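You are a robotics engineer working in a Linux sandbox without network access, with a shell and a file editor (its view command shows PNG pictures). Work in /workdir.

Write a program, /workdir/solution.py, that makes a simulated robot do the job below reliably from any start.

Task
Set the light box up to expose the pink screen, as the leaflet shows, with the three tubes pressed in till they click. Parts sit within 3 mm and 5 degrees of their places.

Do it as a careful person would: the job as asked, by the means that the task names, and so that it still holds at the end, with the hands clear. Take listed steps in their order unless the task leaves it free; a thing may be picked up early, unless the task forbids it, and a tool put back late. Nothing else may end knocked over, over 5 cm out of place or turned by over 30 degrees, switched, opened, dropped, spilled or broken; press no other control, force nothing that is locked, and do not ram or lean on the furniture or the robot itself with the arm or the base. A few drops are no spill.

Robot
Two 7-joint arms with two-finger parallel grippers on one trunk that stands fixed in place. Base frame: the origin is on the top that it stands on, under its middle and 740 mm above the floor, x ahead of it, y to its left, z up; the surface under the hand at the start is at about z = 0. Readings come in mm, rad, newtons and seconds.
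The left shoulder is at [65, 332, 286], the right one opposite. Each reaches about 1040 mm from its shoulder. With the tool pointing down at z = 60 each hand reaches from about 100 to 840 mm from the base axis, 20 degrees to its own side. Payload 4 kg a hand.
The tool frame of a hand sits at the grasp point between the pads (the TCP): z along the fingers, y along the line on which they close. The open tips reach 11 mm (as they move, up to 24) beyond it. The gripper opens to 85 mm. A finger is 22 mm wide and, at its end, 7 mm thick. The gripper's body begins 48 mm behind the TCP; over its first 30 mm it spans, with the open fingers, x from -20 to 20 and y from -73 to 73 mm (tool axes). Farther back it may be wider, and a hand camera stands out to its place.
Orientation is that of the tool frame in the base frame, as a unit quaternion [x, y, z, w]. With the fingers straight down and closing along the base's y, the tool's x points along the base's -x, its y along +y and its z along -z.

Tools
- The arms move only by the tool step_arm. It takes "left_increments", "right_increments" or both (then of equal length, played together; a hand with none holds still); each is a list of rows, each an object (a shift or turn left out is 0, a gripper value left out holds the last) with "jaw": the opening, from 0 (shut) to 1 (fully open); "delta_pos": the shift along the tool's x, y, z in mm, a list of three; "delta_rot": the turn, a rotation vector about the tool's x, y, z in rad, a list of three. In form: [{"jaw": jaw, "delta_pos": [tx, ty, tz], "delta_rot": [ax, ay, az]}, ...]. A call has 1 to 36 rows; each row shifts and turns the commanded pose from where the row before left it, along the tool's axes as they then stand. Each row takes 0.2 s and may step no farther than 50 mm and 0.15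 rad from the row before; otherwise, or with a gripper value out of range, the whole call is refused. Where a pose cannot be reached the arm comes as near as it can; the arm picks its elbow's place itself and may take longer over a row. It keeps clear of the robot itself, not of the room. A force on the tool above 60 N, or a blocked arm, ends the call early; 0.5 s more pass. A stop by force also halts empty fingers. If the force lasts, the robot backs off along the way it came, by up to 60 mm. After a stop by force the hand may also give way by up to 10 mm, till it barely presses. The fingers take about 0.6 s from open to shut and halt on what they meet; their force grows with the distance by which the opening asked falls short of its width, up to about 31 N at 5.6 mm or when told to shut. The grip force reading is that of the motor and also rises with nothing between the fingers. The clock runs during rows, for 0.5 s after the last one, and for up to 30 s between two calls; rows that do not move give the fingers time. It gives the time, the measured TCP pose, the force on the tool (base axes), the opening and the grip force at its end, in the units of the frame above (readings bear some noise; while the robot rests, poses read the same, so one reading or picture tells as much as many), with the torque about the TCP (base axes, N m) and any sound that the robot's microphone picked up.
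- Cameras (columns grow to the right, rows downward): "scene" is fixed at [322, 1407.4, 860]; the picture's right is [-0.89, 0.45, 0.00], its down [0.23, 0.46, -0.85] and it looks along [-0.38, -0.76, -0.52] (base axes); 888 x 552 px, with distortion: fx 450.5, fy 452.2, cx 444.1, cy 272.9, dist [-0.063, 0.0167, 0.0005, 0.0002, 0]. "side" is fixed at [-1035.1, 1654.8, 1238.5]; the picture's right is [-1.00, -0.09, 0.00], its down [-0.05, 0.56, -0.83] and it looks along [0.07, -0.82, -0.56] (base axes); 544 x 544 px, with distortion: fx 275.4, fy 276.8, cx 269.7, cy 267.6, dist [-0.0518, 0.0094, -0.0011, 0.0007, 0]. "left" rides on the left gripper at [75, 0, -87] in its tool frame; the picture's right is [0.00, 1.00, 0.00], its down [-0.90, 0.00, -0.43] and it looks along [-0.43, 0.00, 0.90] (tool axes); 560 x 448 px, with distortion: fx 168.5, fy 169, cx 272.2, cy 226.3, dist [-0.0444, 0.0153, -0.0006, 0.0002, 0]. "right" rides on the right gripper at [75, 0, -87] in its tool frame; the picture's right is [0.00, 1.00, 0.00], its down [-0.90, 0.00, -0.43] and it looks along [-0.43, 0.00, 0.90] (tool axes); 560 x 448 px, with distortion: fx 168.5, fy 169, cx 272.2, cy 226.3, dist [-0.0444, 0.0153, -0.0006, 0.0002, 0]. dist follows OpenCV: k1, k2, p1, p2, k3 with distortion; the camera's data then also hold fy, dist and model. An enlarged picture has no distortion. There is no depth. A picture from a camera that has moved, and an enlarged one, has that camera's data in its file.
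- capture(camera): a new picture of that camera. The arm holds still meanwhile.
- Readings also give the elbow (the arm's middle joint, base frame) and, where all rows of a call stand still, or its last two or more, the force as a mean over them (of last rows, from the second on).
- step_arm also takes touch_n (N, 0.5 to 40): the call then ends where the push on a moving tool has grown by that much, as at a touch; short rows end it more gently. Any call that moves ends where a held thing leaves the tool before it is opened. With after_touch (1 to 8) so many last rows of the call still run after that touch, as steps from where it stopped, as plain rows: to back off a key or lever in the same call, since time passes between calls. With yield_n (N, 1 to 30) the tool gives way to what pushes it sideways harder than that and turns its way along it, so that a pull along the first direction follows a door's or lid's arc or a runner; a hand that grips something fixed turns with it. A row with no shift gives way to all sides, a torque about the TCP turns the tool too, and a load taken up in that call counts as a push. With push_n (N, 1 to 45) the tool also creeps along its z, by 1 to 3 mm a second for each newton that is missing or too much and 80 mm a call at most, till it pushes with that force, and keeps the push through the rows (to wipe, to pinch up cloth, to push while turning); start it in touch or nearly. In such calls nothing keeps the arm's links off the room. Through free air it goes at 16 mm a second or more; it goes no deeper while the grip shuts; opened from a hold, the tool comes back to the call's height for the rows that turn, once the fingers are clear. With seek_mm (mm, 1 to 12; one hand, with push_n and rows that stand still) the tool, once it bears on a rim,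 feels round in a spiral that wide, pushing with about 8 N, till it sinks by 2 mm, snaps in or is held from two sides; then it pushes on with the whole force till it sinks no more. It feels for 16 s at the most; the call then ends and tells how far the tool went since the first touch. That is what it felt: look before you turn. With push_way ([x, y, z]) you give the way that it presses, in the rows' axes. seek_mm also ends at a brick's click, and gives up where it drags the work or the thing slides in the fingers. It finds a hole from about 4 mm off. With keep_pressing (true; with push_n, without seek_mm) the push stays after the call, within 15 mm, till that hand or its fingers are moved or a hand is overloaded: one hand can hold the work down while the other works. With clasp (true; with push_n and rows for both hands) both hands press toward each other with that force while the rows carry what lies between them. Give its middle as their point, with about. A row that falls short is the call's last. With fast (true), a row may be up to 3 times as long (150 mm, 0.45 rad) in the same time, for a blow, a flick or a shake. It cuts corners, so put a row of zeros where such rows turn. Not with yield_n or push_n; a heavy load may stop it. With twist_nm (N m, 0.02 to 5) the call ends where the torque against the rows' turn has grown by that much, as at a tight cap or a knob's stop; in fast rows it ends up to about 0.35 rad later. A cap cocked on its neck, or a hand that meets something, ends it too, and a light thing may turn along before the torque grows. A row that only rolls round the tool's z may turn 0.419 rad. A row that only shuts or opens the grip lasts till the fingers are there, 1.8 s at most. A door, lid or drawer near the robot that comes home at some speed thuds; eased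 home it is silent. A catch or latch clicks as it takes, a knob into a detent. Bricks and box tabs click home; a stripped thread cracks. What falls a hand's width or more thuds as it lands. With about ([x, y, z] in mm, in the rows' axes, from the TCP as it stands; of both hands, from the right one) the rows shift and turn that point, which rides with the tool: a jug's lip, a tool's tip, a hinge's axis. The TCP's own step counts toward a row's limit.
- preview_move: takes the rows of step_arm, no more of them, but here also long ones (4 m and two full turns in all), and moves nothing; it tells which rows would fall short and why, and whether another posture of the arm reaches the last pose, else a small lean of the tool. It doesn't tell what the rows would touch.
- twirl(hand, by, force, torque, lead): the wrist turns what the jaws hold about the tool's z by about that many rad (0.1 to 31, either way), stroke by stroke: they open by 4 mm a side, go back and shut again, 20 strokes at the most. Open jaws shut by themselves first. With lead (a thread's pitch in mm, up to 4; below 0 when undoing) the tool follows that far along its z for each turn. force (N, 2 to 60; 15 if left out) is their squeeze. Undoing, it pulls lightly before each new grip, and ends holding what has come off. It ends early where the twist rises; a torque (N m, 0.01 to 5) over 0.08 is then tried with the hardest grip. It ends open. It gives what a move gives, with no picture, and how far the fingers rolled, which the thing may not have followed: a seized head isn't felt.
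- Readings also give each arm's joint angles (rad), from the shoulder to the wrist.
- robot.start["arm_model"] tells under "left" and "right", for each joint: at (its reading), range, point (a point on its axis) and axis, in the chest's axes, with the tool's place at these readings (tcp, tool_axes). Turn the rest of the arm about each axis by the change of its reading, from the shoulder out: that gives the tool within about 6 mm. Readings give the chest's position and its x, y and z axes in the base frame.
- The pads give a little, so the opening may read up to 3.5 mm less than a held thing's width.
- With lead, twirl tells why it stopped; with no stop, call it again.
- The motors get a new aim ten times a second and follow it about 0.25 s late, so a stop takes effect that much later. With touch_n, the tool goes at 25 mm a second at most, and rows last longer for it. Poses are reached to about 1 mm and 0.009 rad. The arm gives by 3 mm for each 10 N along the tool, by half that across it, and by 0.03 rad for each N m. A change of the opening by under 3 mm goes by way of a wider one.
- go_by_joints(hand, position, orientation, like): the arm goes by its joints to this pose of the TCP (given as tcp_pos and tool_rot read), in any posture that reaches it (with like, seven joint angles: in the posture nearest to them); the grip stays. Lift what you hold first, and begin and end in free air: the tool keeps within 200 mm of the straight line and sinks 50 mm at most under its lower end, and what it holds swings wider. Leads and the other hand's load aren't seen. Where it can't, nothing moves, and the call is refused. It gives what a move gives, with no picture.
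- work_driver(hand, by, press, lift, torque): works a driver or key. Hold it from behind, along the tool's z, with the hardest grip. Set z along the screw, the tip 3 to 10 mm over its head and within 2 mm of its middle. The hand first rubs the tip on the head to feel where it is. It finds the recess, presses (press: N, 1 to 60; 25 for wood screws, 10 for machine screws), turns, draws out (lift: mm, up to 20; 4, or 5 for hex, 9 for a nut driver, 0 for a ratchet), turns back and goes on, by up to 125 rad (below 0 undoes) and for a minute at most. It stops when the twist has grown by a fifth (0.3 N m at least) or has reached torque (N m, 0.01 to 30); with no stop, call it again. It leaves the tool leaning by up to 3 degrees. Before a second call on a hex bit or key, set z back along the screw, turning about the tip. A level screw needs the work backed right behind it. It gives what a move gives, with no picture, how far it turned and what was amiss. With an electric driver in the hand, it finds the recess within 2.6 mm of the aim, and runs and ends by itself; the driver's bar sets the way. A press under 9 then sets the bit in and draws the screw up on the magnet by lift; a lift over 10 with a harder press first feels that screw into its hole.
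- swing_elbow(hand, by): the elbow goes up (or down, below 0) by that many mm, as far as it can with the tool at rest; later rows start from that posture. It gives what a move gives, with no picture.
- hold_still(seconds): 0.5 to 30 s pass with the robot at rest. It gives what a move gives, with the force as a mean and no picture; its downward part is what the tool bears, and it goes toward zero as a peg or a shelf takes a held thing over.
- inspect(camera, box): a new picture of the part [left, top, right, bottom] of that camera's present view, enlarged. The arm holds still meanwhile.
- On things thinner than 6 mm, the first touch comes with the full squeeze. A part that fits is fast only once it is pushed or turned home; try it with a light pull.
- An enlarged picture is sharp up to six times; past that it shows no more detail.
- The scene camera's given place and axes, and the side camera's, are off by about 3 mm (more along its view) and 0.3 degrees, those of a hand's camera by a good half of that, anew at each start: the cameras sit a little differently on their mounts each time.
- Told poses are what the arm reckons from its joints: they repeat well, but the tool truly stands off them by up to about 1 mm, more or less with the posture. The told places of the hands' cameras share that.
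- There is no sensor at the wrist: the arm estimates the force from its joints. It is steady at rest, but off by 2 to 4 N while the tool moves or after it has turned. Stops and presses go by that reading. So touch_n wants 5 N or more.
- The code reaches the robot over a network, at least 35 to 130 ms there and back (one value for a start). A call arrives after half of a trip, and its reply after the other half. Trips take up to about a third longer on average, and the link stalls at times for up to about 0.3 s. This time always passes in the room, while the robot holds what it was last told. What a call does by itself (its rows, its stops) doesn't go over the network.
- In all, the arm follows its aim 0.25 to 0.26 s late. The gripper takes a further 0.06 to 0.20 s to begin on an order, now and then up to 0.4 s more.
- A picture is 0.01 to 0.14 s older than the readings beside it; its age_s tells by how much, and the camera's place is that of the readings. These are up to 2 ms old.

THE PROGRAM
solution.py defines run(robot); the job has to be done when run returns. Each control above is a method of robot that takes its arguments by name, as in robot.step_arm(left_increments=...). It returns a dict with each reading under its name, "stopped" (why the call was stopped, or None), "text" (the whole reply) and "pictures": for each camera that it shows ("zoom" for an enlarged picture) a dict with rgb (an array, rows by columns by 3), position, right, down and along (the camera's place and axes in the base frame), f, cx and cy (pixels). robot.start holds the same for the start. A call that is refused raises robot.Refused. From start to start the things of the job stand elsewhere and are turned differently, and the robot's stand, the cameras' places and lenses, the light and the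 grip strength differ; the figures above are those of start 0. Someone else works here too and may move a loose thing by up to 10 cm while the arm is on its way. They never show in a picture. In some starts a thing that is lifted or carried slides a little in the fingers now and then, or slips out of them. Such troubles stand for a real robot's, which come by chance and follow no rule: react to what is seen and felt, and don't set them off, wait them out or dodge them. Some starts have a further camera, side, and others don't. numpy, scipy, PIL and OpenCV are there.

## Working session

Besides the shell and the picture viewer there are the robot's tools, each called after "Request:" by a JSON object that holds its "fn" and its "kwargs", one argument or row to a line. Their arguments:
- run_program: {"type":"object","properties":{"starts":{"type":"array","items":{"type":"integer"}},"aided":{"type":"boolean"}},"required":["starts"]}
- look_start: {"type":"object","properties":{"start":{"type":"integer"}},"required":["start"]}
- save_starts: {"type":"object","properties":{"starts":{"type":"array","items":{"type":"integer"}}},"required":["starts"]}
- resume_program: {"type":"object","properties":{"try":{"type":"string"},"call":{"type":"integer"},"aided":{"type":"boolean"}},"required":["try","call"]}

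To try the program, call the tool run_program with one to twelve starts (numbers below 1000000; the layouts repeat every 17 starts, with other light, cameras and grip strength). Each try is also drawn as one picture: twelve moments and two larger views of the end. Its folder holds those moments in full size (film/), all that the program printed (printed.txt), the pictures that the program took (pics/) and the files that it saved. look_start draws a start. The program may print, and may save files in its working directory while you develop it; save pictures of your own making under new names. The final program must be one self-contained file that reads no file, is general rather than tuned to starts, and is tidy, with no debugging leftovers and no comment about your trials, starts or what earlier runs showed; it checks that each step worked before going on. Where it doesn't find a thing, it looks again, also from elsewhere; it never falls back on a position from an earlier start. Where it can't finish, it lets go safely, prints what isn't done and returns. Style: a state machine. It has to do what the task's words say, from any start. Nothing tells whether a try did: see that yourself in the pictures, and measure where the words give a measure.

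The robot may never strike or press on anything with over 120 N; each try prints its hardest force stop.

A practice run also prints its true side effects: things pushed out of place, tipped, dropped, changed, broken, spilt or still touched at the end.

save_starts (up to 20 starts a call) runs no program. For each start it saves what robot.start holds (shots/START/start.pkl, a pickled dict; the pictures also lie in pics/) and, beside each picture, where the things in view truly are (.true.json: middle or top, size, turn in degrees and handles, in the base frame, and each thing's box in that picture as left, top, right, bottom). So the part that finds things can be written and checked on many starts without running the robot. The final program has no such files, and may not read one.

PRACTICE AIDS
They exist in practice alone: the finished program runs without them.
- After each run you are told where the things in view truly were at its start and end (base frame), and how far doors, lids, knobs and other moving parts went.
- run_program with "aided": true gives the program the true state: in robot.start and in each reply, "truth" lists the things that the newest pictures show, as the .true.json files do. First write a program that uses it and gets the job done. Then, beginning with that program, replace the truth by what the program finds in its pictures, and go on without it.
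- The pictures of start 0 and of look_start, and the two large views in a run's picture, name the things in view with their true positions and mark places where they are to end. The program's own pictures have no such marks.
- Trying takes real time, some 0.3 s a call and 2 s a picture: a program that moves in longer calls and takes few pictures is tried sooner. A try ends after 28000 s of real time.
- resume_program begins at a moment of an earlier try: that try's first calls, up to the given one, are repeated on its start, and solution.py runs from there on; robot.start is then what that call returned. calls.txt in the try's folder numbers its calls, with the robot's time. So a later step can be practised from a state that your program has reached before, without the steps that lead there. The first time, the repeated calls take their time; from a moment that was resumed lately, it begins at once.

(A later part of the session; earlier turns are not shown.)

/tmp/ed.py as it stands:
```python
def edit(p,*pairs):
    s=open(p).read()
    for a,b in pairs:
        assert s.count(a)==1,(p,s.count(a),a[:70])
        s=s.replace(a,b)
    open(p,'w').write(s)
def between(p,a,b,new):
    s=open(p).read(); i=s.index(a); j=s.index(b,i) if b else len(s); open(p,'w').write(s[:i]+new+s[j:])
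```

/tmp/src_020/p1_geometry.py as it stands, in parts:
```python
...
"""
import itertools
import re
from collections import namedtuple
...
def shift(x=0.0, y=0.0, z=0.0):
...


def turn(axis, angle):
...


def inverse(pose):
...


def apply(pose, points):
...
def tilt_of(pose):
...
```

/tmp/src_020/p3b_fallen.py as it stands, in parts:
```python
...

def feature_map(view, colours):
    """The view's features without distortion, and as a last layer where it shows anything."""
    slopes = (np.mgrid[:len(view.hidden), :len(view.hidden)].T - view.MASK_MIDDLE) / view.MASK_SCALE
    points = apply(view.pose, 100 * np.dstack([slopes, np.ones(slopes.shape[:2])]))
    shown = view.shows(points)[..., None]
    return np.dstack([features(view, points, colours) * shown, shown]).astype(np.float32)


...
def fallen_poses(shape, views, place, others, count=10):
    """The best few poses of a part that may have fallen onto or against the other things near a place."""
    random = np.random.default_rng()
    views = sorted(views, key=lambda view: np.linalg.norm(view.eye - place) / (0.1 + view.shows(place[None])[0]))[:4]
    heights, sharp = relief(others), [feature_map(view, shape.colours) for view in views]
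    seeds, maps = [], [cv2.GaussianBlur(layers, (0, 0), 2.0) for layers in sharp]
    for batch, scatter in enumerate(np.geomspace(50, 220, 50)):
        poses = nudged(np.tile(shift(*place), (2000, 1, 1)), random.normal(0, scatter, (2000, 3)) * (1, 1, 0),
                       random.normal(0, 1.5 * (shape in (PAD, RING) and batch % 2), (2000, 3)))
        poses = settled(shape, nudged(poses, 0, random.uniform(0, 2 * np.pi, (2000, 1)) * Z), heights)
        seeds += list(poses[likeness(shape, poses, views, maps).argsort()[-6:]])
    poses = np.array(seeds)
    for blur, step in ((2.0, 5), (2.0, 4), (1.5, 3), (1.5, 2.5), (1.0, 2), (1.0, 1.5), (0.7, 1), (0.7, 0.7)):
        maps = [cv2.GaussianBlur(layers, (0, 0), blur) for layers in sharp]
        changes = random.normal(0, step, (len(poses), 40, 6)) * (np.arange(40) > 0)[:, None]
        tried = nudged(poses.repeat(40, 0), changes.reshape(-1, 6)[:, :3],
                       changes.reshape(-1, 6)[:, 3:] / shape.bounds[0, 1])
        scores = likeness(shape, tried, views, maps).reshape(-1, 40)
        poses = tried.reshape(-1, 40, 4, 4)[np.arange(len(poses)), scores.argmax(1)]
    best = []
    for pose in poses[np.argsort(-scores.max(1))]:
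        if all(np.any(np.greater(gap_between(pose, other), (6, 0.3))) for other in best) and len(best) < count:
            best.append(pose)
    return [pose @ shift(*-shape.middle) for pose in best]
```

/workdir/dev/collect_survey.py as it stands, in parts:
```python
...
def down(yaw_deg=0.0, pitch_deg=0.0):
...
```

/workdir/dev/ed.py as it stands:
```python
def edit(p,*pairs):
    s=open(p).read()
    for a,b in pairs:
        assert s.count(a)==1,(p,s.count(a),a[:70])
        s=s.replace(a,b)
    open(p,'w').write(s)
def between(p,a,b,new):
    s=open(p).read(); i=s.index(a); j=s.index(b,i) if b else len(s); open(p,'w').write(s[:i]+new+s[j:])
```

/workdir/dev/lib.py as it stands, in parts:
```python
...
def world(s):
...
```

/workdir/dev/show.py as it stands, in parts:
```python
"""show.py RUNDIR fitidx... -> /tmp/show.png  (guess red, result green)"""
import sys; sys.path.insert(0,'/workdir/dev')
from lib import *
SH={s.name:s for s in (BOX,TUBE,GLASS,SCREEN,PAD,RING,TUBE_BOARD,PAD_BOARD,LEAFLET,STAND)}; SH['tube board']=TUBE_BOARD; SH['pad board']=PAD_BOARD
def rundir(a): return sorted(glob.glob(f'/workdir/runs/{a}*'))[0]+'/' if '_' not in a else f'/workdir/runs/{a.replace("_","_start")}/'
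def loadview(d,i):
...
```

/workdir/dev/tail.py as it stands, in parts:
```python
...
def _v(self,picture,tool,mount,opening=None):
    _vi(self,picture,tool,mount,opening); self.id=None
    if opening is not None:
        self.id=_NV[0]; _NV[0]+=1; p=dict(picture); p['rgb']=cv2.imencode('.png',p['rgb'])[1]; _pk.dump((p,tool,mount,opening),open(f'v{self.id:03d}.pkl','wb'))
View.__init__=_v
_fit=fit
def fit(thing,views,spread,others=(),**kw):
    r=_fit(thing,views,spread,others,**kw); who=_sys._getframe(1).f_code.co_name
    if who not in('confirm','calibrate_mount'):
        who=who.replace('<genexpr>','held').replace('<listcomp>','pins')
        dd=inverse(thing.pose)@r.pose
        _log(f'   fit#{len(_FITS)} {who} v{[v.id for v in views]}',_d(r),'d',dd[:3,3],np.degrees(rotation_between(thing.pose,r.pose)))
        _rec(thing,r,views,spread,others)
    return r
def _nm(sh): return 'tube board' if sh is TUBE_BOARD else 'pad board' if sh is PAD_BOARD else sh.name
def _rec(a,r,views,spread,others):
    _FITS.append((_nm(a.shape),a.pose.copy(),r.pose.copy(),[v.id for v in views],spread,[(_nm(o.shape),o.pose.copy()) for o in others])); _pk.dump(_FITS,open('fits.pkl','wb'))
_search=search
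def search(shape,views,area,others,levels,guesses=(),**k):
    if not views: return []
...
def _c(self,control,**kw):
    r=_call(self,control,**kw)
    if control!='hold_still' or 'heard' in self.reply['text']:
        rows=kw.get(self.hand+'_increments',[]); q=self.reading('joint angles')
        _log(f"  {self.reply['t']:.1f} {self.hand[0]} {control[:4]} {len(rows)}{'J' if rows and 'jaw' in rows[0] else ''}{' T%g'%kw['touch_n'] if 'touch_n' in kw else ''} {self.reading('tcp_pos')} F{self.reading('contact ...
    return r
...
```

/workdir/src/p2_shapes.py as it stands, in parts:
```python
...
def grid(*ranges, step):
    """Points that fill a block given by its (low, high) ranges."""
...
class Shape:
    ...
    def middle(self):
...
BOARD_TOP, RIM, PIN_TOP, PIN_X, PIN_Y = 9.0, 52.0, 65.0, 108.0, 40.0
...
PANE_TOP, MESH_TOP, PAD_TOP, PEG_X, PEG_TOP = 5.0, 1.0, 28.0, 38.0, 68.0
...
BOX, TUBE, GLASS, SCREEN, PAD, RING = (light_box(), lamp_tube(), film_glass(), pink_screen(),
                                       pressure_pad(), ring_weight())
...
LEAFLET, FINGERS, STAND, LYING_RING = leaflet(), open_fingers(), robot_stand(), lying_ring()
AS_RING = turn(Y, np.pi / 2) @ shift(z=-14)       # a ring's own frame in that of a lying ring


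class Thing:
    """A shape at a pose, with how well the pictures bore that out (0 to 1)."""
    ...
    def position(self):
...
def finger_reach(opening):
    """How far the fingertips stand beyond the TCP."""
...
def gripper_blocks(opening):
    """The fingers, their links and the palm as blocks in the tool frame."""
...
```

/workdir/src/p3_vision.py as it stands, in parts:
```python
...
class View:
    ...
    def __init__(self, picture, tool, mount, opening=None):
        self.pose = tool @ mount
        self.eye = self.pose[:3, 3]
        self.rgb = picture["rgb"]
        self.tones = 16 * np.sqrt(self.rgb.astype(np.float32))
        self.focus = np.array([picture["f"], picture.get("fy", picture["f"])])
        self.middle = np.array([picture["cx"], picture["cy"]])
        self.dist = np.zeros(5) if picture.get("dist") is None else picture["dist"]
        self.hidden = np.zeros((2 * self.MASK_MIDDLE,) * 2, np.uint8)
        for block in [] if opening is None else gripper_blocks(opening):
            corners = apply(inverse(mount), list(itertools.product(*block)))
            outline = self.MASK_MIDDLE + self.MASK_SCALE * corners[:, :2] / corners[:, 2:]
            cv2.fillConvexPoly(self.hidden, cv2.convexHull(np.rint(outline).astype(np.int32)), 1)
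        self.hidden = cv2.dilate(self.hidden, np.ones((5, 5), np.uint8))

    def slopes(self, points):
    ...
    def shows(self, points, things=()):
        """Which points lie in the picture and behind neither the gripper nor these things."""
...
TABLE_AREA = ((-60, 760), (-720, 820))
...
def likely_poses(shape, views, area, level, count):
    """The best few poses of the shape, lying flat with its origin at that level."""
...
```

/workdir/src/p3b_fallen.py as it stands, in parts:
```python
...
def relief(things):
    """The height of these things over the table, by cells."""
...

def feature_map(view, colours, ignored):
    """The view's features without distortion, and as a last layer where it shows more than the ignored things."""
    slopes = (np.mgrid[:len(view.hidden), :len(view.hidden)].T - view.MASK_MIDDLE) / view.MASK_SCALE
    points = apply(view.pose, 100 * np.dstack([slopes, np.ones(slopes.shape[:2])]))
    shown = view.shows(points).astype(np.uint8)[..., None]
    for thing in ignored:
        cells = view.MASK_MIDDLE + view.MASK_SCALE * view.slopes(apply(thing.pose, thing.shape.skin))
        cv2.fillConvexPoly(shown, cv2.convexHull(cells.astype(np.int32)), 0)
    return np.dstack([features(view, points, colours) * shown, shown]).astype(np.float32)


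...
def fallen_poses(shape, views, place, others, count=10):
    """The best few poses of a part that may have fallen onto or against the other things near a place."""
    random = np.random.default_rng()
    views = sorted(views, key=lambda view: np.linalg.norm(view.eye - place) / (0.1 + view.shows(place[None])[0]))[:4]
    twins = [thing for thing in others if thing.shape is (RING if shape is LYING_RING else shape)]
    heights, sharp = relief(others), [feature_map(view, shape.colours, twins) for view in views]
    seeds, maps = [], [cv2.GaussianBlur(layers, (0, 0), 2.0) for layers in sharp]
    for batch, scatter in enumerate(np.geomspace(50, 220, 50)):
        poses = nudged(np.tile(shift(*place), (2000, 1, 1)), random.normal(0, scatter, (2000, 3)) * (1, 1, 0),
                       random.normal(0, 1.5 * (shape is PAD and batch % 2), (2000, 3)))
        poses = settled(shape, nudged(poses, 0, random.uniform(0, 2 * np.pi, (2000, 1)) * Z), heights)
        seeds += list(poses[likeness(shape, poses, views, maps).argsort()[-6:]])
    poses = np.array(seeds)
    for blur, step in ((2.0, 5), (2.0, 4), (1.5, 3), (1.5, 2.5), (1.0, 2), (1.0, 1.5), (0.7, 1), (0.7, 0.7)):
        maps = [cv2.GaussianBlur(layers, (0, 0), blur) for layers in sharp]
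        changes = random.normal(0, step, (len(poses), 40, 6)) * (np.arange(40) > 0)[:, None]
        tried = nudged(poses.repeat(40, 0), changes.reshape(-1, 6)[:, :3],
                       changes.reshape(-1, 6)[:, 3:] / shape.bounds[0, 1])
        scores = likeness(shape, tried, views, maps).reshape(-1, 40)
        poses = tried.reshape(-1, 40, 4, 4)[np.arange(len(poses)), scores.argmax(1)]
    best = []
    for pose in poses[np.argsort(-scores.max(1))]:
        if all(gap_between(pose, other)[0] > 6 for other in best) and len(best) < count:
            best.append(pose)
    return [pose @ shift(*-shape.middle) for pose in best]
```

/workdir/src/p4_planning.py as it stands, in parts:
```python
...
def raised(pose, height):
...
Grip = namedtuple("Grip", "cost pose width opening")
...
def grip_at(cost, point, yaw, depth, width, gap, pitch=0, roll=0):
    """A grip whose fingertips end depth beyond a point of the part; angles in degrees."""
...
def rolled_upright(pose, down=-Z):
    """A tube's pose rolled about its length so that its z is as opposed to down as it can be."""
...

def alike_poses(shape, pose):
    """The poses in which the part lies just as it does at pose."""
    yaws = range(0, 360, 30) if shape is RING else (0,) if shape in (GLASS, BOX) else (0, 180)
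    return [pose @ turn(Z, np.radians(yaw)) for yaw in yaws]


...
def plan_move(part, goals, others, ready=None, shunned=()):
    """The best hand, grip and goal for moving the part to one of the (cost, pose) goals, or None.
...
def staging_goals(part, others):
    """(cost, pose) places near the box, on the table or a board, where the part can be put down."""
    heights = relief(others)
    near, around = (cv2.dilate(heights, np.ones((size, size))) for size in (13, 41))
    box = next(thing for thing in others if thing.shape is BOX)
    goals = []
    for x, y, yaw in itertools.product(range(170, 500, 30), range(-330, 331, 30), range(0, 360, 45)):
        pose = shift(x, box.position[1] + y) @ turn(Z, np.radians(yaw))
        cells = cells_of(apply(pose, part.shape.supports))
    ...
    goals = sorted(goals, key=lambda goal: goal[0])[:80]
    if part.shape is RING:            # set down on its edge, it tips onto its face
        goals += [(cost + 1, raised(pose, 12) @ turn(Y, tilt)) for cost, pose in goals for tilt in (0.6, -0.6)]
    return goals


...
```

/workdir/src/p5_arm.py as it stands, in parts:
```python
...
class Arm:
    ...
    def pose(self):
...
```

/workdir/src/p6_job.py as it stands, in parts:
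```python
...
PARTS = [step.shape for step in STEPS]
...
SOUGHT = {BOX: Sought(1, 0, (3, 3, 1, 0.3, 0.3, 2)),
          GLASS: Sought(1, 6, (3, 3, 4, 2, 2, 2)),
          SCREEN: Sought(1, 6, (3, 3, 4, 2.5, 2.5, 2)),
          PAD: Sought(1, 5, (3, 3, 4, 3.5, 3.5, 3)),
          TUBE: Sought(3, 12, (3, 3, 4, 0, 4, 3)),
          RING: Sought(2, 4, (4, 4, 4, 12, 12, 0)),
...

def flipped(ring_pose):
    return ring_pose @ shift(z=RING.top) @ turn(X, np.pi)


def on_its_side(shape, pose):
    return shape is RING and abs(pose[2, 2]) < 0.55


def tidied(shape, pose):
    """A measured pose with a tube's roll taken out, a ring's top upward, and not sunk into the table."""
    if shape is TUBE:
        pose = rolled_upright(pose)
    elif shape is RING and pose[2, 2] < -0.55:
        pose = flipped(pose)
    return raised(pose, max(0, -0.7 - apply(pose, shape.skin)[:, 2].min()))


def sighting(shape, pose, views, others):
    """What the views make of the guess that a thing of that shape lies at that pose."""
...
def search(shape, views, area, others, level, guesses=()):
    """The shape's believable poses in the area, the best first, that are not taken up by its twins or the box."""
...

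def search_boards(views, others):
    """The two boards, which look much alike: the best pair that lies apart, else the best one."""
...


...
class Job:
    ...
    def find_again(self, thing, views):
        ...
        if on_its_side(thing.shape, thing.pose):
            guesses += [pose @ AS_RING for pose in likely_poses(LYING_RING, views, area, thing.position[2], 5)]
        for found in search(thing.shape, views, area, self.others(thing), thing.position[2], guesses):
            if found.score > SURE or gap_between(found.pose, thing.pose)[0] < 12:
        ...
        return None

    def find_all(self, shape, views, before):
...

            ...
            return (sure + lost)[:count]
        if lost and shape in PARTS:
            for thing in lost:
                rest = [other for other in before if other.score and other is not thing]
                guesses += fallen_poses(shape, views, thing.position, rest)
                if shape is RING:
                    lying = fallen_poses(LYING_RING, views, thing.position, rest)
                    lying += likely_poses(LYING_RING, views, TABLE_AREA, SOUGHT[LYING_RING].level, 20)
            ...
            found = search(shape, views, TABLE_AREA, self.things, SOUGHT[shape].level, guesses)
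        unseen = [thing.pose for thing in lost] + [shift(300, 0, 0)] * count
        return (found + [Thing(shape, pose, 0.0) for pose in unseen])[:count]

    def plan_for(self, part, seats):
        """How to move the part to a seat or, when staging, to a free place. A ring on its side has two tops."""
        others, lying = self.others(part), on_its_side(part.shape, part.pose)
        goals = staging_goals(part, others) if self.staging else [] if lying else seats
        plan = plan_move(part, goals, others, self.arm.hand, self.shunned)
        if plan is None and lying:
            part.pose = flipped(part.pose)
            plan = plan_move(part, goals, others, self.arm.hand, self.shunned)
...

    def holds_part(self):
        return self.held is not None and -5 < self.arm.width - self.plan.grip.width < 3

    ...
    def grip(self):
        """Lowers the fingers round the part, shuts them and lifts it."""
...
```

```bash
cd /workdir; cat > /tmp/e3.py <<'E'
import sys; sys.path.insert(0,'/workdir/dev')
from ed import *
edit('src/p1_geometry.py',('import itertools\n','import copy\nimport itertools\n'))
edit('src/p3_vision.py',
('''        for block in [] if opening is None else gripper_blocks(opening):
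            corners = apply(inverse(mount), list(itertools.product(*block)))
            outline = self.MASK_MIDDLE + self.MASK_SCALE * corners[:, :2] / corners[:, 2:]
            cv2.fillConvexPoly(self.hidden, cv2.convexHull(np.rint(outline).astype(np.int32)), 1)
        self.hidden = cv2.dilate(self.hidden, np.ones((5, 5), np.uint8))
''','''        if opening is not None:
            self.hide(tool, gripper_blocks(opening))

    def hide(self, pose, blocks):
        """Takes the blocks at that pose out of what the picture shows."""
        covered = np.zeros_like(self.hidden)
        for block in blocks:
            cells = self.MASK_MIDDLE + self.MASK_SCALE * self.slopes(apply(pose, list(itertools.product(*block))))
            cv2.fillConvexPoly(covered, cv2.convexHull(np.rint(cells).astype(np.int32)), 1)
        self.hidden = self.hidden | cv2.dilate(covered, np.ones((5, 5), np.uint8))

    def without(self, things):
        view = copy.copy(self)
        for thing in things:
            view.hide(thing.pose, thing.shape.blocks or [thing.shape.bounds])
        return view
'''))
edit('src/p3b_fallen.py',
('''def feature_map(view, colours, ignored):
    """The view's features without distortion, and as a last layer where it shows more than the ignored things."""
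''','''def feature_map(view, colours):
    """The view's features without distortion, and as a last layer where it shows anything."""
'''),
('''    shown = view.shows(points).astype(np.uint8)[..., None]
    for thing in ignored:
        cells = view.MASK_MIDDLE + view.MASK_SCALE * view.slopes(apply(thing.pose, thing.shape.skin))
        cv2.fillConvexPoly(shown, cv2.convexHull(cells.astype(np.int32)), 0)
''','''    shown = view.shows(points)[..., None]
'''),
('''    twins = [thing for thing in others if thing.shape is (RING if shape is LYING_RING else shape)]
    heights, sharp = relief(others), [feature_map(view, shape.colours, twins) for view in views]
''','''    heights, sharp = relief(others), [feature_map(view, shape.colours) for view in views]
'''),
('''    views = sorted(views, key=lambda view: np.linalg.norm(view.eye - place) / (0.1 + view.shows(place[None])[0]))[:4]
''','''    around = grid(*[(middle - 100, middle + 100) for middle in place[:2]], (30, 30), step=40)
    views = sorted(views, key=lambda view: np.linalg.norm(view.eye - place) / (0.1 + view.shows(around).mean()))[:4]
'''))
between('src/p6_job.py','''        if lost and shape in PARTS:
''','''        unseen = ''','''        if lost and shape in PARTS:
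            for thing in lost:
                rest = [other for other in before if other.score and other is not thing]
                guesses += places_after_fall(shape, views, thing.position, rest)
            found = search(shape, views, TABLE_AREA, self.things, SOUGHT[shape].level, guesses)
''')
edit('src/p6_job.py',
('''def search_boards(views, others):''','''def lying_ring_guesses(views, area, level, count):
    poses = likely_poses(LYING_RING, views, area, level, count)
    return [pose @ turn(Z, yaw) @ AS_RING for pose in poses for yaw in np.arange(4) * np.pi / 4]


def places_after_fall(shape, views, place, others):
    """Guesses at where a part lies that was lost at that place, with known things of its colour left out of view."""
    lookalikes = (RING, GLASS, BOX, LEAFLET) if shape is RING else (shape,)
    views = [view.without([thing for thing in others if thing.shape in lookalikes]) for view in views]
    guesses = fallen_poses(shape, views, place, others)
    if shape is RING:
        guesses += [pose @ AS_RING for pose in fallen_poses(LYING_RING, views, place, others)]
        guesses += lying_ring_guesses(views, TABLE_AREA, SOUGHT[LYING_RING].level, 12)
    return guesses


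def search_boards(views, others):'''),
('''            guesses += [pose @ AS_RING for pose in likely_poses(LYING_RING, views, area, thing.position[2], 5)]
''','''            guesses += lying_ring_guesses(views, area, thing.position[2], 3)
'''))
E
python /tmp/e3.py; cat > /tmp/r3.py <<'E'
import sys; sys.path.insert(0,'/workdir/dev')
from show import *
np.set_printoptions(suppress=True,precision=1)
def dd(t): return f'{apply(t.pose,RING.middle)} ax {t.pose[:3,2]} {t.score:.2f}'
d=rundir('020_12')
W,_=pickle.load(open(d+'world02.pkl','rb')); things=[Thing(SH[n],p,s) for n,p,s,_ in W]; others=[t for t in things if t.shape is not RING or t.score>0.5]
for v0 in (81,89,97):
    views=[loadview(d,i) for i in range(v0,v0+8)]
    t0=time.time(); G=places_after_fall(RING,views,np.array([468,-45,120.]),others); t1=time.time()
    S=[sighting(RING,g,views,others) for g in G]
    print([f'#{i} '+dd(S[i]) for i in np.argsort([-t.score for t in S])[:8]],round(t1-t0),round(time.time()-t1))
E
python /tmp/r3.py
```

```text
['#30 [ 515.5 -129.6   20. ] ax [-0.2  1.   0. ] 0.49', '#12 [293.7   5.6 102.5] ax [1.  0.  0.1] 0.30', '#2 [ 51.2 -13.1  84.3] ax [ 0.8 -0.1 -0.6] 0.28', '#15 [295.5 -69.  113.5] ax [1.  0.  0.2] 0.28', '#13 [293.3 -76.1 115.8] ax [1. 0. 0.] 0.27', '#14 [293.7 -61.8 101.4] ax [ 1.  -0.   0.1] 0.27', '#17 [294.  -87.4 107.8] ax [1.  0.  0.1] 0.27', '#20 [ 49.  736.3  21.2] ax [ 1.  -0.  -0.1] 0.26'] 17 4
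['#26 [ 517.1 -130.    18.4] ax [ 0.1 -1.  -0. ] 0.54', '#11 [ 517.2 -130.    18. ] ax [ 0.1 -1.  -0. ] 0.54', '#27 [ 517.1 -130.    18.3] ax [ 0.1 -1.  -0. ] 0.53', '#12 [ 517.  -129.9   18.5] ax [-0.1  1.   0. ] 0.53', '#16 [ 511.7 -134.9   15.2] ax [1.  0.1 0.2] 0.37', '#13 [ 516.3 -133.5   23.8] ax [-0.1  1.  -0.3] 0.37', '#14 [ 511.  -134.6   17.5] ax [1.  0.1 0.2] 0.36', '#18 [ 511.4 -134.8   15.5] ax [1.  0.1 0.2] 0.34'] 16 3
['#10 [ 517.4 -130.3   19.8] ax [-0.1  1.   0. ] 0.50', '#11 [ 517.1 -130.4   20. ] ax [ 0.1 -1.  -0. ] 0.50', '#26 [ 517.  -130.4   20.6] ax [-0.1  1.   0. ] 0.50', '#18 [ 517.7 -130.3   19.2] ax [-0.1  1.   0. ] 0.50', '#16 [ 515.9 -131.6   22.6] ax [ 0. -1.  0.] 0.47', '#13 [ 507.1 -127.6   15.7] ax [1.  0.1 0.1] 0.27', '#20 [ 40.6 740.1  24. ] ax [ 0.  1. -0.] 0.26', '#17 [ 502.1 -131.3   26.5] ax [1.  0.2 0.2] 0.25'] 16 3
```

```bash
cd /workdir; cat > /tmp/r4.py <<'E'
import sys; sys.path.insert(0,'/workdir/dev')
from show import *
np.set_printoptions(suppress=True,precision=1)
d=rundir('020_12')
W,_=pickle.load(open(d+'world02.pkl','rb')); things=[Thing(SH[n],p,s) for n,p,s,_ in W]; others=[t for t in things if t.shape is not RING or t.score>0.5]
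for pos,yaw in (((516,-130,20),98),((516,-130,20),10),((500,-30,20),0),((470,-30,20),90),((361,-178,20),90),((361,-170,20),0),((300,-250,29),40),((361,-35,107),0),((361,-35,107),90)):
  for flip in (0,1):
    pose=shift(*pos)@turn(Z,np.radians(yaw))@AS_RING
    part=Thing(RING,flipped(pose) if flip else pose); t0=time.time()
    p=plan_move(part,staging_goals(part,others),others,'right')
    if p: print(pos,yaw,flip,p.hand,round(p.cost,1),'lean',round(np.degrees(np.arccos(-(part.pose@p.grip.pose)[2,2]))),'->',round(np.degrees(np.arccos(-(p.goal@p.grip.pose)[2,2]))),p.goal[:3,3],round(np.degrees(tilt_of(p.goal))),round(time.time()-t0)); break
    print(pos,yaw,flip,None,round(time.time()-t0))
for s in range(17):
    T=world(s); box=[t for t in T if t.shape is BOX][0]; g=[t for t in T if t.shape is GLASS][0]; t0=time.time()
    p=plan_move(g,[(0,box.pose@shift(z=RIM))],[t for t in T if t is not g and t.shape is not TUBE],'left')
    print(s,p.hand,round(p.cost,1),p.grip.pose[:2,3],p.grip.opening,round(time.time()-t0),end=' | ')
E
python /tmp/r4.py
```

```text
(516, -130, 20) 98 0 None 2
(516, -130, 20) 98 1 right 11.7 lean 47 -> 45 [ 470.  -246.1    8.9] 0 1
(516, -130, 20) 10 0 right 10.8 lean 21 -> 42 [ 470.  -246.1   20.9] 34 2
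(500, -30, 20) 0 0 right 10.2 lean 21 -> 42 [470.  173.9  21.3] 34 1
(470, -30, 20) 90 0 None 1
(470, -30, 20) 90 1 None 1
(361, -178, 20) 90 0 None 1
(361, -178, 20) 90 1 right 8.8 lean 47 -> 45 [ 350.  -246.1    8.9] 0 1
(361, -170, 20) 0 0 None 0
(361, -170, 20) 0 1 None 2
(300, -250, 29) 40 0 right 9.4 lean 47 -> 45 [ 320.  -246.1    8.9] 0 1
(361, -35, 107) 0 0 None 0
(361, -35, 107) 0 1 None 1
(361, -35, 107) 90 0 left 5.0 lean 61 -> 30 [ 200.  -126.1    0. ] 0 3
0 left 0.0 [104.8  74.5] 52.8 0 | 1 left 0.5 [104.8  74.5] 52.8 1 | 2 left 0.0 [-104.8   74.5] 52.8 1 | 3 left 0.0 [104.8  74.5] 52.8 0 | 4 left 0.0 [104.8  74.5] 52.8 0 | 5 left 0.0 [104.8  74.5] 52.8 0 | 6 left 0.0 [104.8  74.5] 52.8 0 | 7 left 0.0 [104.8  74.5] 52.8 0 | 8 left 0.0 [104.8  74.5] 52.8 0 | 9 left 0.0 [-104.8   74.5] 52.8 0 | 10 left 0.1 [104.8  74.5] 52.8 0 | 11 left 0.0 [-104.8   74.5] 52.8 0 | 12 left 0.0 [104.8  74.5] 52.8 0 | 13 left 0.0 [-104.8   74.5] 52.8 0 | 14 left 0.0 [104.8  74.5] 52.8 0 | 15 left 0.0 [104.8  74.5] 52.8 0 | 16 left 0.0 [104.8  74.5] 52.8 0 | 
```

```bash
cd /workdir; cat > /tmp/e4.py <<'E'
import sys; sys.path.insert(0,'/workdir/dev')
from ed import *
between('src/p4_planning.py','def grip_at(','def rolled_upright(','''def grip_at(cost, point, yaw, depth, width, gap, pitch=0, roll=0):
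    """A grip whose fingertips end depth beyond a point of the part; angles in degrees."""
    pose = (shift(*point) @ turn(Z, np.radians(yaw)) @ turn(Y, np.radians(180 + pitch)) @ turn(X, np.radians(roll))
            @ shift(z=depth - finger_reach(width)))
    return Grip(cost + (pitch / 16) ** 2 + (roll / 10) ** 2 + (gap < 5), pose, width, width + 2 * gap)


def deepest(depth, pitch):
    """The depth at which a leaning fingertip's lower corner goes that deep."""
    return (depth - 11 * abs(np.sin(np.radians(pitch)))) / np.cos(np.radians(pitch))


def tube_grips(gap):
    return [grip_at((x / 22) ** 2 + 0.8 * (5.5 - depth), (x, 0, 0), yaw, deepest(depth, pitch), 15, gap, pitch, roll)
            for x in (0, 12, -12, 24, -24, 38, -38, 52, -52, 64, -64) for yaw in (0, 180) for depth in (5.5, 3)
            for pitch in (0, 12, -12, 24, -24, 38, -38) for roll in (0, 12, -12)]


def bar_grips(cost, middle, depth, width, gap):
    return [grip_at(cost + (x / 12) ** 2, (x, side * middle[0], middle[1]), yaw, deepest(depth, pitch), width, gap, pitch)
            for side in (1, -1) for yaw in (0, 180) for x in (0, 12, -12, 25, -25) for pitch in (0, 12, -12, 24, -24)]


def glass_grips(gap):
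    """Mainly across a corner of the frame, since the glass's weight can lever a bar out of a weak grip."""
    return bar_grips(12, (79, GLASS.top), 10.4, 12, gap) + [
        grip_at(0.5 * (y < 0) + abs(pitch) / 5, (x * 104.8, y * 74.5, GLASS.top), yaw - x * y * 55,
                deepest(10.2, pitch), 36.8, gap, pitch)
        for x in (1, -1) for y in (1, -1) for yaw in (0, 180) for pitch in (0, 10, -10)]


def screen_grips(gap):
    return bar_grips(0, (61.5, SCREEN.top), 11.3, 20, gap)


def pad_grips(gap):
    return [grip_at(0.3 * (1 - side * np.cos(np.radians(yaw))), (side * PEG_X, 0, PEG_TOP - 15), yaw,
                    deepest(17, pitch), 15.4, gap, pitch)
            for side in (1, -1) for yaw in range(0, 360, 30) for pitch in range(-45, 46, 15)]


def ring_grips(gap):
    """From above; and for a ring on its side, across it or by its faces."""
    standing = [grip_at(0.2 * (11 - depth), (0, 0, 17), yaw, deepest(depth, pitch), 42, gap, pitch)
                for yaw in range(0, 360, 15) for depth in (11, 4) for pitch in range(-45, 46, 15)]
    across = [grip_at(8, (0, 0, 0), yaw, 10, 42, gap, pitch, roll)
              for yaw in (90, 270) for pitch in (0, 15, -15, 30, -30) for roll in (0, 15, -15)]
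    by_faces = [grip_at(12, (0, 0, 0), yaw, 8, 28, gap, pitch) for yaw in (0, 180) for pitch in (0, 20, -20, 40, -40)]
    lying = [grip._replace(pose=inverse(AS_RING) @ grip.pose) for grip in across + by_faces]
    return standing + lying


@lru_cache(maxsize=None)
def grips_for(shape):
    """The ways to hold a part, the best first, each with a wide and a narrow gap beside the open fingers."""
    grips = {TUBE: tube_grips, GLASS: glass_grips, SCREEN: screen_grips, PAD: pad_grips, RING: ring_grips}[shape]
    return sorted(grips(8) + grips(3.5), key=lambda grip: grip.cost)


''')
E
python /tmp/e4.py; python - <<'E'
import sys; sys.path.insert(0,'/workdir/dev')
from lib import *
np.set_printoptions(suppress=True,precision=2)
print(grip_at(0,(0,0,0),0,0,42,8).pose[:3,:3]); print(AS_RING); print(turn(Y,0.6)[:3,:3])
E
```

```text
[[-1.  0.  0.]
 [ 0.  1.  0.]
 [-0.  0. -1.]]
[[  0.   0.   1. -14.]
 [  0.   1.   0.   0.]
 [ -1.   0.   0.  -0.]
 [  0.   0.   0.   1.]]
[[ 0.83  0.    0.56]
 [ 0.    1.    0.  ]
 [-0.56  0.    0.83]]
```

```bash
cd /workdir; cat > /tmp/e5.py <<'E'
import sys; sys.path.insert(0,'/workdir/dev')
from ed import *
edit('src/p2_shapes.py',('''AS_RING = turn(Y, np.pi / 2) @ shift(z=-14)       # a ring's own frame in that of a lying ring
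''','''AS_RING = turn(Y, np.pi / 2) @ shift(z=-14)       # a ring's own frame in that of a lying ring
FLIP = shift(z=RING.top) @ turn(X, np.pi)         # swaps a ring's faces
'''))
edit('src/p4_planning.py',
('''              for yaw in (90, 270) for pitch in (0, 15, -15, 30, -30) for roll in (0, 15, -15)]''','''              for yaw in (0, 180) for pitch in (0, 15, -15, 30, -30) for roll in (0, 15, -15)]'''),
('''yaw, 8, 28, gap, pitch) for yaw in (0, 180) for''','''yaw, 8, 28, gap, pitch) for yaw in (90, 270) for'''),
('''def alike_poses(shape, pose):
    """The poses in which the part lies just as it does at pose."""
''','''def on_its_side(shape, pose):
    return shape is RING and abs(pose[2, 2]) < 0.55


def alike_poses(shape, pose):
    """The poses in which the part lies just as it does at pose."""
    if on_its_side(shape, pose):
        return [pose, pose @ FLIP]
'''),
('''    if part.shape is RING:            # set down on its edge, it tips onto its face
        goals += [(cost + 1, raised(pose, 12) @ turn(Y, tilt)) for cost, pose in goals for tilt in (0.6, -0.6)]
    return goals
''','''    if on_its_side(part.shape, part.pose):
        standing, on_edge, lying = np.eye(4), shift(z=12) @ turn(Y, 0.6), shift(z=21) @ AS_RING
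        goals = [(cost + extra, pose @ way @ flip) for extra, way in ((0, standing), (1, on_edge), (10, lying))
                 for cost, pose in goals for flip in (np.eye(4), FLIP)]
    return goals
'''),
('''    """(cost, pose) places near the box, on the table or a board, where the part can be put down."""
''','''    """(cost, pose) places near the box, on the table or a board, where the part can be put down.

    A ring on its side is best stood up, or set on its edge so that it tips onto its face.
    """
'''))
edit('src/p6_job.py',
('''def flipped(ring_pose):
    return ring_pose @ shift(z=RING.top) @ turn(X, np.pi)


def on_its_side(shape, pose):
    return shape is RING and abs(pose[2, 2]) < 0.55


''',''),
('''        pose = flipped(pose)
''','''        pose = pose @ FLIP
'''))
between('src/p6_job.py','''    def plan_for(self''','''    def holds_part''','''    def plan_for(self, part, seats):
        """How to move the part to a seat or, when staging, to a free place."""
        others = self.others(part)
        goals = staging_goals(part, others) if self.staging else [] if on_its_side(part.shape, part.pose) else seats
        return plan_move(part, goals, others, self.arm.hand, self.shunned)

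''')
E
python /tmp/e5.py; sed -i 's/flipped(pose) if flip else pose/pose/; s/for flip in (0,1):/for flip in (0,):/; /^for s in range(17)/,$d' /tmp/r4.py; python /tmp/r4.py; dev/build.sh; sed -i "s/w{self.width} q3/w{self.width} G{self.reading('grip_force'):.0f} q3/" dev/tail.py; dev/build.sh
```

```text
(516, -130, 20) 98 0 left 23.4 lean 0 -> 0 [ 394.  -246.1   29.9] 90 4
(516, -130, 20) 10 0 left 10.3 lean 0 -> 56 [ 485.8 -246.1   44. ] 146 1
(500, -30, 20) 0 0 right 10.0 lean 0 -> 56 [470.  203.9  21.3] 34 2
(470, -30, 20) 90 0 right 22.7 lean 0 -> 0 [ 456.  -246.1   29.9] 90 4
(361, -178, 20) 90 0 right 10.5 lean 15 -> 41 [ 338.8 -235.    44. ] 146 2
(361, -170, 20) 0 0 right 25.6 lean 20 -> 20 [ 364.  -246.1   29.9] 90 3
(300, -250, 29) 40 0 right 9.4 lean 47 -> 45 [ 320.  -246.1    8.9] 0 1
(361, -35, 107) 0 0 right 22.6 lean 0 -> 0 [186.   23.9  21. ] 90 9
(361, -35, 107) 90 0 left 5.0 lean 61 -> 30 [ 200.  -126.1    0. ] 0 3
1869 solution.py
1869 solution.py
```

Request:
{"fn": "run_program", "kwargs": {
  "starts": [9,10,12,14,15,16]
}}

```text
start 9: the program ran to its end; ended at 621 s after 380 calls; force stops 0; side effects: none; picture: runs/022_start9/film.png
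truly, at the start (base frame, mm): framed film glass middle [460.0, 535.0, 17.0], turned -164.0 degrees; coated screen middle [443.0, -100.0, 21.0], turned -89.0 degrees; pressure pad middle [238.0, -67.0, 43.0], turned 11.0 degrees; ring weight middle [89.0, -84.0, 14.0], turned 174.0 degrees; ring weight middle [297.0, -216.0, 23.0], turned 60.0 degrees; lamp tube middle [249.0, 414.0, 17.0], turned -90.0 degrees; lamp tube middle [190.0, 203.0, 8.0], turned 163.0 degrees; lamp tube middle [142.0, 483.0, 8.0], turned 38.0 degrees; light box middle [361.0, 165.0, 33.0], turned -90.0 degrees; pad board middle [368.0, -101.0, 5.0], turned -89.0 degrees; tube board middle [362.0, 455.0, 12.0], turned -90.0 degrees; light box leaflet middle [648.0, 170.0, 133.0], turned -90.0 degrees; yellow towel middle [618.0, -211.0, 26.0], its own corners [[628.0, -223.0, 3.0], [631.0, -322.0, 28.0], [616.0, -295.0, 52.0], [680.0, -98.0, 10.0]], 21% lying open; blue t-shirt middle [380.0, 782.0, 36.0], its own corners (two of the hem, then the upper outer ends) [[301.0, 782.0, 2.0], [373.0, 793.0, 2.0], [428.0, 690.0, 1.0], [326.0, 865.0, 1.0]], the middle of its top edge [463.0, 769.0, 5.0], 19% lying open
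truly, at the end (base frame, mm): framed film glass middle [361.0, 166.0, 60.0], turned -90.0 degrees; coated screen middle [360.0, 166.0, 69.0], turned 90.0 degrees; pressure pad middle [359.0, 165.0, 92.0], turned -90.0 degrees; ring weight middle [359.0, 127.0, 100.0], turned 173.0 degrees; ring weight middle [359.0, 203.0, 100.0], turned -30.0 degrees; lamp tube middle [317.0, 165.0, 30.0], turned 90.0 degrees; lamp tube middle [405.0, 165.0, 30.0], turned -90.0 degrees; white tray middle [98.0, -530.0, 18.0], turned -90.0 degrees; folded green shorts middle [367.0, -520.0, 24.0], turned -89.0 degrees; folded green shorts middle [359.0, -523.0, 8.0], turned -91.0 degrees; tube board middle [362.0, 455.0, 12.0], turned -90.0 degrees
the tube is in place
approach: the right hand fell 90 mm and 0 degrees short
the tube is in place
the tube is in place
the film glass is in place
the screen is in place
the pad is in place
the ring is in place
the ring is in place
the light box is set up

start 10: the program ran to its end; ended at 685 s after 394 calls; force stops 0; side effects: none; picture: runs/022_start10/film.png
truly, at the start (base frame, mm): framed film glass middle [499.0, 480.0, 17.0], turned -179.0 degrees; coated screen middle [442.0, -161.0, 21.0], turned -95.0 degrees; pressure pad middle [238.0, -86.0, 43.0], turned 19.0 degrees; ring weight middle [182.0, 72.0, 14.0], turned -72.0 degrees; ring weight middle [48.0, -188.0, 14.0], turned 57.0 degrees; lamp tube middle [376.0, 308.0, 8.0], turned 179.0 degrees; lamp tube middle [269.0, 455.0, 23.0], turned -90.0 degrees; lamp tube middle [181.0, 463.0, 13.0], turned -58.0 degrees; blue t-shirt middle [380.0, 782.0, 36.0], its own corners (two of the hem, then the upper outer ends) [[301.0, 782.0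, 2.0], [373.0, 793.0, 2.0], [428.0, 690.0, 1.0], [326.0, 865.0, 1.0]], the middle of its top edge [463.0, 769.0, 5.0], 19% lying open; light box middle [361.0, 165.0, 33.0], turned -90.0 degrees; tube board middle [362.0, 455.0, 12.0], turned -90.0 degrees; pad board middle [367.0, -154.0, 5.0], turned -95.0 degrees; light box leaflet middle [648.0, 170.0, 133.0], turned -90.0 degrees; yellow towel middle [618.0, -211.0, 26.0], its own corners [[628.0, -223.0, 3.0], [631.0, -322.0, 28.0], [616.0, -295.0, 52.0], [680.0, -98.0, 10.0]], 21% lying open
truly, at the end (base frame, mm): framed film glass middle [360.0, 166.0, 60.0], turned -90.0 degrees; coated screen middle [359.0, 167.0, 69.0], turned 90.0 degrees; pressure pad middle [360.0, 168.0, 92.0], turned -90.0 degrees; ring weight middle [360.0, 130.0, 100.0], turned -157.0 degrees; ring weight middle [361.0, 206.0, 100.0], turned -23.0 degrees; lamp tube middle [317.0, 165.0, 30.0], turned -90.0 degrees; lamp tube middle [361.0, 165.0, 30.0], turned 90.0 degrees; lamp tube middle [405.0, 165.0, 30.0], turned 90.0 degrees; white tray middle [98.0, -530.0, 18.0], turned -90.0 degrees; folded green shorts middle [367.0, -520.0, 24.0], turned -89.0 degrees; folded green shorts middle [359.0, -523.0, 8.0], turned -91.0 degrees; tube board middle [362.0, 455.0, 12.0], turned -90.0 degrees
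the tube is in place
the tube is in place
the tube is in place
the film glass is in place
the screen is in place
the pad is in place
the ring is in place
the ring is in place
the light box is set up

start 12: the program ran to its end; ended at 732 s after 440 calls; force stops 0; side effects: none; picture: runs/022_start12/film.png
truly, at the start (base frame, mm): framed film glass middle [425.0, 262.0, 17.0], turned -91.0 degrees; coated screen middle [426.0, -322.0, 21.0], turned -87.0 degrees; pressure pad middle [179.0, -114.0, 34.0], turned -110.0 degrees; ring weight middle [212.0, -262.0, 23.0], turned 74.0 degrees; ring weight middle [485.0, -146.0, 14.0], turned 166.0 degrees; lamp tube middle [143.0, 256.0, 13.0], turned 1.0 degrees; lamp tube middle [195.0, 334.0, 15.0], turned -172.0 degrees; lamp tube middle [158.0, 58.0, 8.0], turned 57.0 degrees; light box middle [361.0, -35.0, 33.0], turned -90.0 degrees; light box leaflet middle [648.0, -22.0, 133.0], turned -92.0 degrees; tube board middle [360.0, 262.0, 12.0], turned -91.0 degrees; pad board middle [351.0, -326.0, 5.0], turned -87.0 degrees; yellow towel middle [618.0, -411.0, 26.0], its own corners [[628.0, -423.0, 3.0], [631.0, -522.0, 28.0], [616.0, -495.0, 52.0], [680.0, -298.0, 10.0]], 21% lying open
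truly, at the end (base frame, mm): framed film glass middle [360.0, -34.0, 60.0], turned -90.0 degrees; coated screen middle [361.0, -33.0, 69.0], turned 90.0 degrees; pressure pad middle [360.0, -33.0, 92.0], turned -91.0 degrees; ring weight middle [360.0, -72.0, 100.0], turned 157.0 degrees; ring weight middle [361.0, 5.0, 100.0], turned -98.0 degrees; lamp tube middle [317.0, -35.0, 30.0], turned -90.0 degrees; lamp tube middle [361.0, -35.0, 30.0], turned 90.0 degrees; folded blue t-shirt middle [130.0, 695.0, 31.0], turned -89.0 degrees; folded blue t-shirt middle [140.0, 699.0, 10.0], turned -91.0 degrees; white tray middle [98.0, -730.0, 18.0], turned -90.0 degrees; blue t-shirt middle [380.0, 582.0, 36.0], its own corners (two of the hem, then the upper outer ends) [[301.0, 582.0, 2.0], [373.0, 593.0, 2.0], [428.0, 490.0, 1.0], [326.0, 665.0, 1.0]], the middle of its top edge [463.0, 569.0, 5.0], 19% lying open
approach: the tube is not in sight
the tube is in place
the tube is in place
grip: the fingers met something 21 mm before their place
the tube is in place
the film glass is in place
the screen is in place
the pad is in place
the ring is in place
the ring is in place
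the light box is set up

start 14: the program ran to its end; ended at 580 s after 374 calls; force stops 0; side effects: none; picture: runs/022_start14/film.png
truly, at the start (base frame, mm): framed film glass middle [436.0, 341.0, 17.0], turned -91.0 degrees; coated screen middle [432.0, -202.0, 21.0], turned -85.0 degrees; pressure pad middle [155.0, -79.0, 40.0], turned 179.0 degrees; ring weight middle [113.0, -226.0, 14.0], turned -101.0 degrees; ring weight middle [280.0, -338.0, 23.0], turned -46.0 degrees; lamp tube middle [165.0, 246.0, 13.0], turned 177.0 degrees; lamp tube middle [175.0, 414.0, 8.0], turned -94.0 degrees; lamp tube middle [321.0, 343.0, 23.0], turned -91.0 degrees; tube board middle [371.0, 342.0, 12.0], turned -91.0 degrees; pad board middle [357.0, -209.0, 5.0], turned -85.0 degrees; light box middle [361.0, 65.0, 33.0], turned -90.0 degrees; light box leaflet middle [651.0, 95.0, 133.0], turned -91.0 degrees; yellow towel middle [618.0, -311.0, 26.0], its own corners [[628.0, -323.0, 3.0], [631.0, -422.0, 28.0], [616.0, -395.0, 52.0], [680.0, -198.0, 10.0]], 21% lying open; blue t-shirt middle [380.0, 682.0, 36.0], its own corners (two of the hem, then the upper outer ends) [[301.0, 682.0, 2.0], [373.0, 693.0, 2.0], [428.0, 590.0, 1.0], [326.0, 765.0, 1.0]], the middle of its top edge [463.0, 669.0, 5.0], 19% lying open
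truly, at the end (base frame, mm): framed film glass middle [361.0, 66.0, 60.0], turned -90.0 degrees; coated screen middle [362.0, 67.0, 69.0], turned 90.0 degrees; pressure pad middle [361.0, 67.0, 92.0], turned -90.0 degrees; ring weight middle [361.0, 105.0, 100.0], turned 82.0 degrees; ring weight middle [361.0, 29.0, 100.0], turned 44.0 degrees; lamp tube middle [361.0, 65.0, 30.0], turned -90.0 degrees; lamp tube middle [317.0, 65.0, 30.0], turned -90.0 degrees; lamp tube middle [405.0, 65.0, 30.0], turned -90.0 degrees; white tray middle [98.0, -630.0, 18.0], turned -90.0 degrees; folded blue t-shirt middle [130.0, 795.0, 31.0], turned -89.0 degrees; folded blue t-shirt middle [140.0, 799.0, 10.0], turned -91.0 degrees; folded green shorts middle [367.0, -620.0, 24.0], turned -89.0 degrees; folded green shorts middle [359.0, -623.0, 8.0], turned -91.0 degrees; blue t-shirt middle [380.0, 682.0, 36.0], its own corners (two of the hem, then the upper outer ends) [[301.0, 682.0, 2.0], [373.0, 693.0, 2.0], [428.0, 590.0, 1.0], [326.0, 765.0, 1.0]], the middle of its top edge [463.0, 669.0, 5.0], 19% lying open
the tube is in place
the tube is in place
the tube is in place
the film glass is in place
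the screen is in place
the pad is in place
the ring is in place
the ring is in place
the light box is set up

start 15: the program ran to its end; ended at 663 s after 435 calls; force stops 0; side effects: none; picture: runs/022_start15/film.png
truly, at the start (base frame, mm): framed film glass middle [430.0, 455.0, 17.0], turned -93.0 degrees; coated screen middle [441.0, -112.0, 21.0], turned -88.0 degrees; pressure pad middle [179.0, 24.0, 40.0], turned -104.0 degrees; ring weight middle [122.0, -175.0, 14.0], turned 156.0 degrees; ring weight middle [326.0, -155.0, 23.0], turned -3.0 degrees; lamp tube middle [170.0, 526.0, 13.0], turned 46.0 degrees; lamp tube middle [309.0, 440.0, 21.0], turned -89.0 degrees; lamp tube middle [154.0, 330.0, 8.0], turned 76.0 degrees; light box middle [361.0, 165.0, 33.0], turned -90.0 degrees; pad board middle [366.0, -115.0, 5.0], turned -88.0 degrees; tube board middle [365.0, 459.0, 12.0], turned -93.0 degrees; light box leaflet middle [651.0, 169.0, 133.0], turned -90.0 degrees; blue t-shirt middle [380.0, 782.0, 36.0], its own corners (two of the hem, then the upper outer ends) [[301.0, 783.0, 2.0], [373.0, 793.0, 2.0], [427.0, 690.0, 1.0], [325.0, 865.0, 1.0]], the middle of its top edge [462.0, 769.0, 5.0], 19% lying open; yellow towel middle [618.0, -211.0, 26.0], its own corners [[628.0, -223.0, 3.0], [631.0, -321.0, 28.0], [616.0, -294.0, 52.0], [680.0, -98.0, 10.0]], 21% lying open
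truly, at the end (base frame, mm): framed film glass middle [361.0, 166.0, 60.0], turned -90.0 degrees; coated screen middle [361.0, 166.0, 69.0], turned 90.0 degrees; pressure pad middle [361.0, 167.0, 92.0], turned 90.0 degrees; ring weight middle [360.0, 205.0, 100.0], turned 67.0 degrees; ring weight middle [361.0, 128.0, 100.0], turned -93.0 degrees; lamp tube middle [405.0, 165.0, 30.0], turned -90.0 degrees; lamp tube middle [361.0, 165.0, 30.0], turned 90.0 degrees; lamp tube middle [317.0, 165.0, 30.0], turned -90.0 degrees; white tray middle [98.0, -530.0, 18.0], turned -90.0 degrees; folded green shorts middle [367.0, -520.0, 24.0], turned -89.0 degrees; folded green shorts middle [359.0, -523.0, 8.0], turned -91.0 degrees; tube board middle [365.0, 459.0, 12.0], turned -93.0 degrees
the tube is in place
the tube is in place
approach: go_by_joints was refused: it found no way there; nothing moved
seat: the tube stopped short of its seat
the tube is in place
the film glass is in place
the screen is in place
the pad is in place
the ring is in place
the ring is in place
the light box is set up

start 16: the program ran to its end; ended at 760 s after 444 calls; force stops 0; side effects: none; picture: runs/022_start16/film.png
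truly, at the start (base frame, mm): framed film glass middle [402.0, 313.0, 17.0], turned -90.0 degrees; coated screen middle [436.0, -307.0, 21.0], turned 80.0 degrees; pressure pad middle [195.0, -87.0, 39.0], turned 88.0 degrees; ring weight middle [199.0, -269.0, 21.0], turned -108.0 degrees; ring weight middle [293.0, -393.0, 23.0], turned 137.0 degrees; lamp tube middle [220.0, 335.0, 23.0], turned -89.0 degrees; lamp tube middle [145.0, 198.0, 13.0], turned -154.0 degrees; lamp tube middle [174.0, 343.0, 8.0], turned 105.0 degrees; tube board middle [355.0, 337.0, 12.0], turned -89.0 degrees; light box leaflet middle [643.0, 8.0, 133.0], turned -91.0 degrees; light box middle [361.0, 15.0, 33.0], turned -90.0 degrees; pad board middle [363.0, -274.0, 5.0], turned -88.0 degrees; yellow towel middle [618.0, -361.0, 26.0], its own corners [[628.0, -373.0, 3.0], [631.0, -471.0, 28.0], [616.0, -444.0, 52.0], [680.0, -248.0, 10.0]], 21% lying open
truly, at the end (base frame, mm): framed film glass middle [361.0, 16.0, 60.0], turned -90.0 degrees; coated screen middle [361.0, 16.0, 69.0], turned -90.0 degrees; pressure pad middle [362.0, 17.0, 92.0], turned 89.0 degrees; ring weight middle [361.0, -22.0, 100.0], turned 40.0 degrees; ring weight middle [363.0, 55.0, 100.0], turned -133.0 degrees; lamp tube middle [405.0, 15.0, 30.0], turned -90.0 degrees; lamp tube middle [317.0, 15.0, 30.0], turned -90.0 degrees; white tray middle [98.0, -680.0, 18.0], turned -90.0 degrees; folded blue t-shirt middle [130.0, 745.0, 31.0], turned -89.0 degrees; folded blue t-shirt middle [140.0, 749.0, 10.0], turned -91.0 degrees; blue t-shirt middle [380.0, 632.0, 36.0], its own corners (two of the hem, then the upper outer ends) [[301.0, 633.0, 2.0], [373.0, 643.0, 2.0], [427.0, 540.0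, 1.0], [325.0, 715.0, 1.0]], the middle of its top edge [463.0, 619.0, 5.0], 19% lying open; folded green shorts middle [367.0, -670.0, 24.0], turned -89.0 degrees
the tube is in place
the tube is in place
approach: go_by_joints was refused: it found no way there; nothing moved
approach: go_by_joints was refused: it found no way there; nothing moved
the tube is in place
the film glass is in place
the screen is in place
the pad is in place
the ring is in place
the ring is in place
the light box is set up
```

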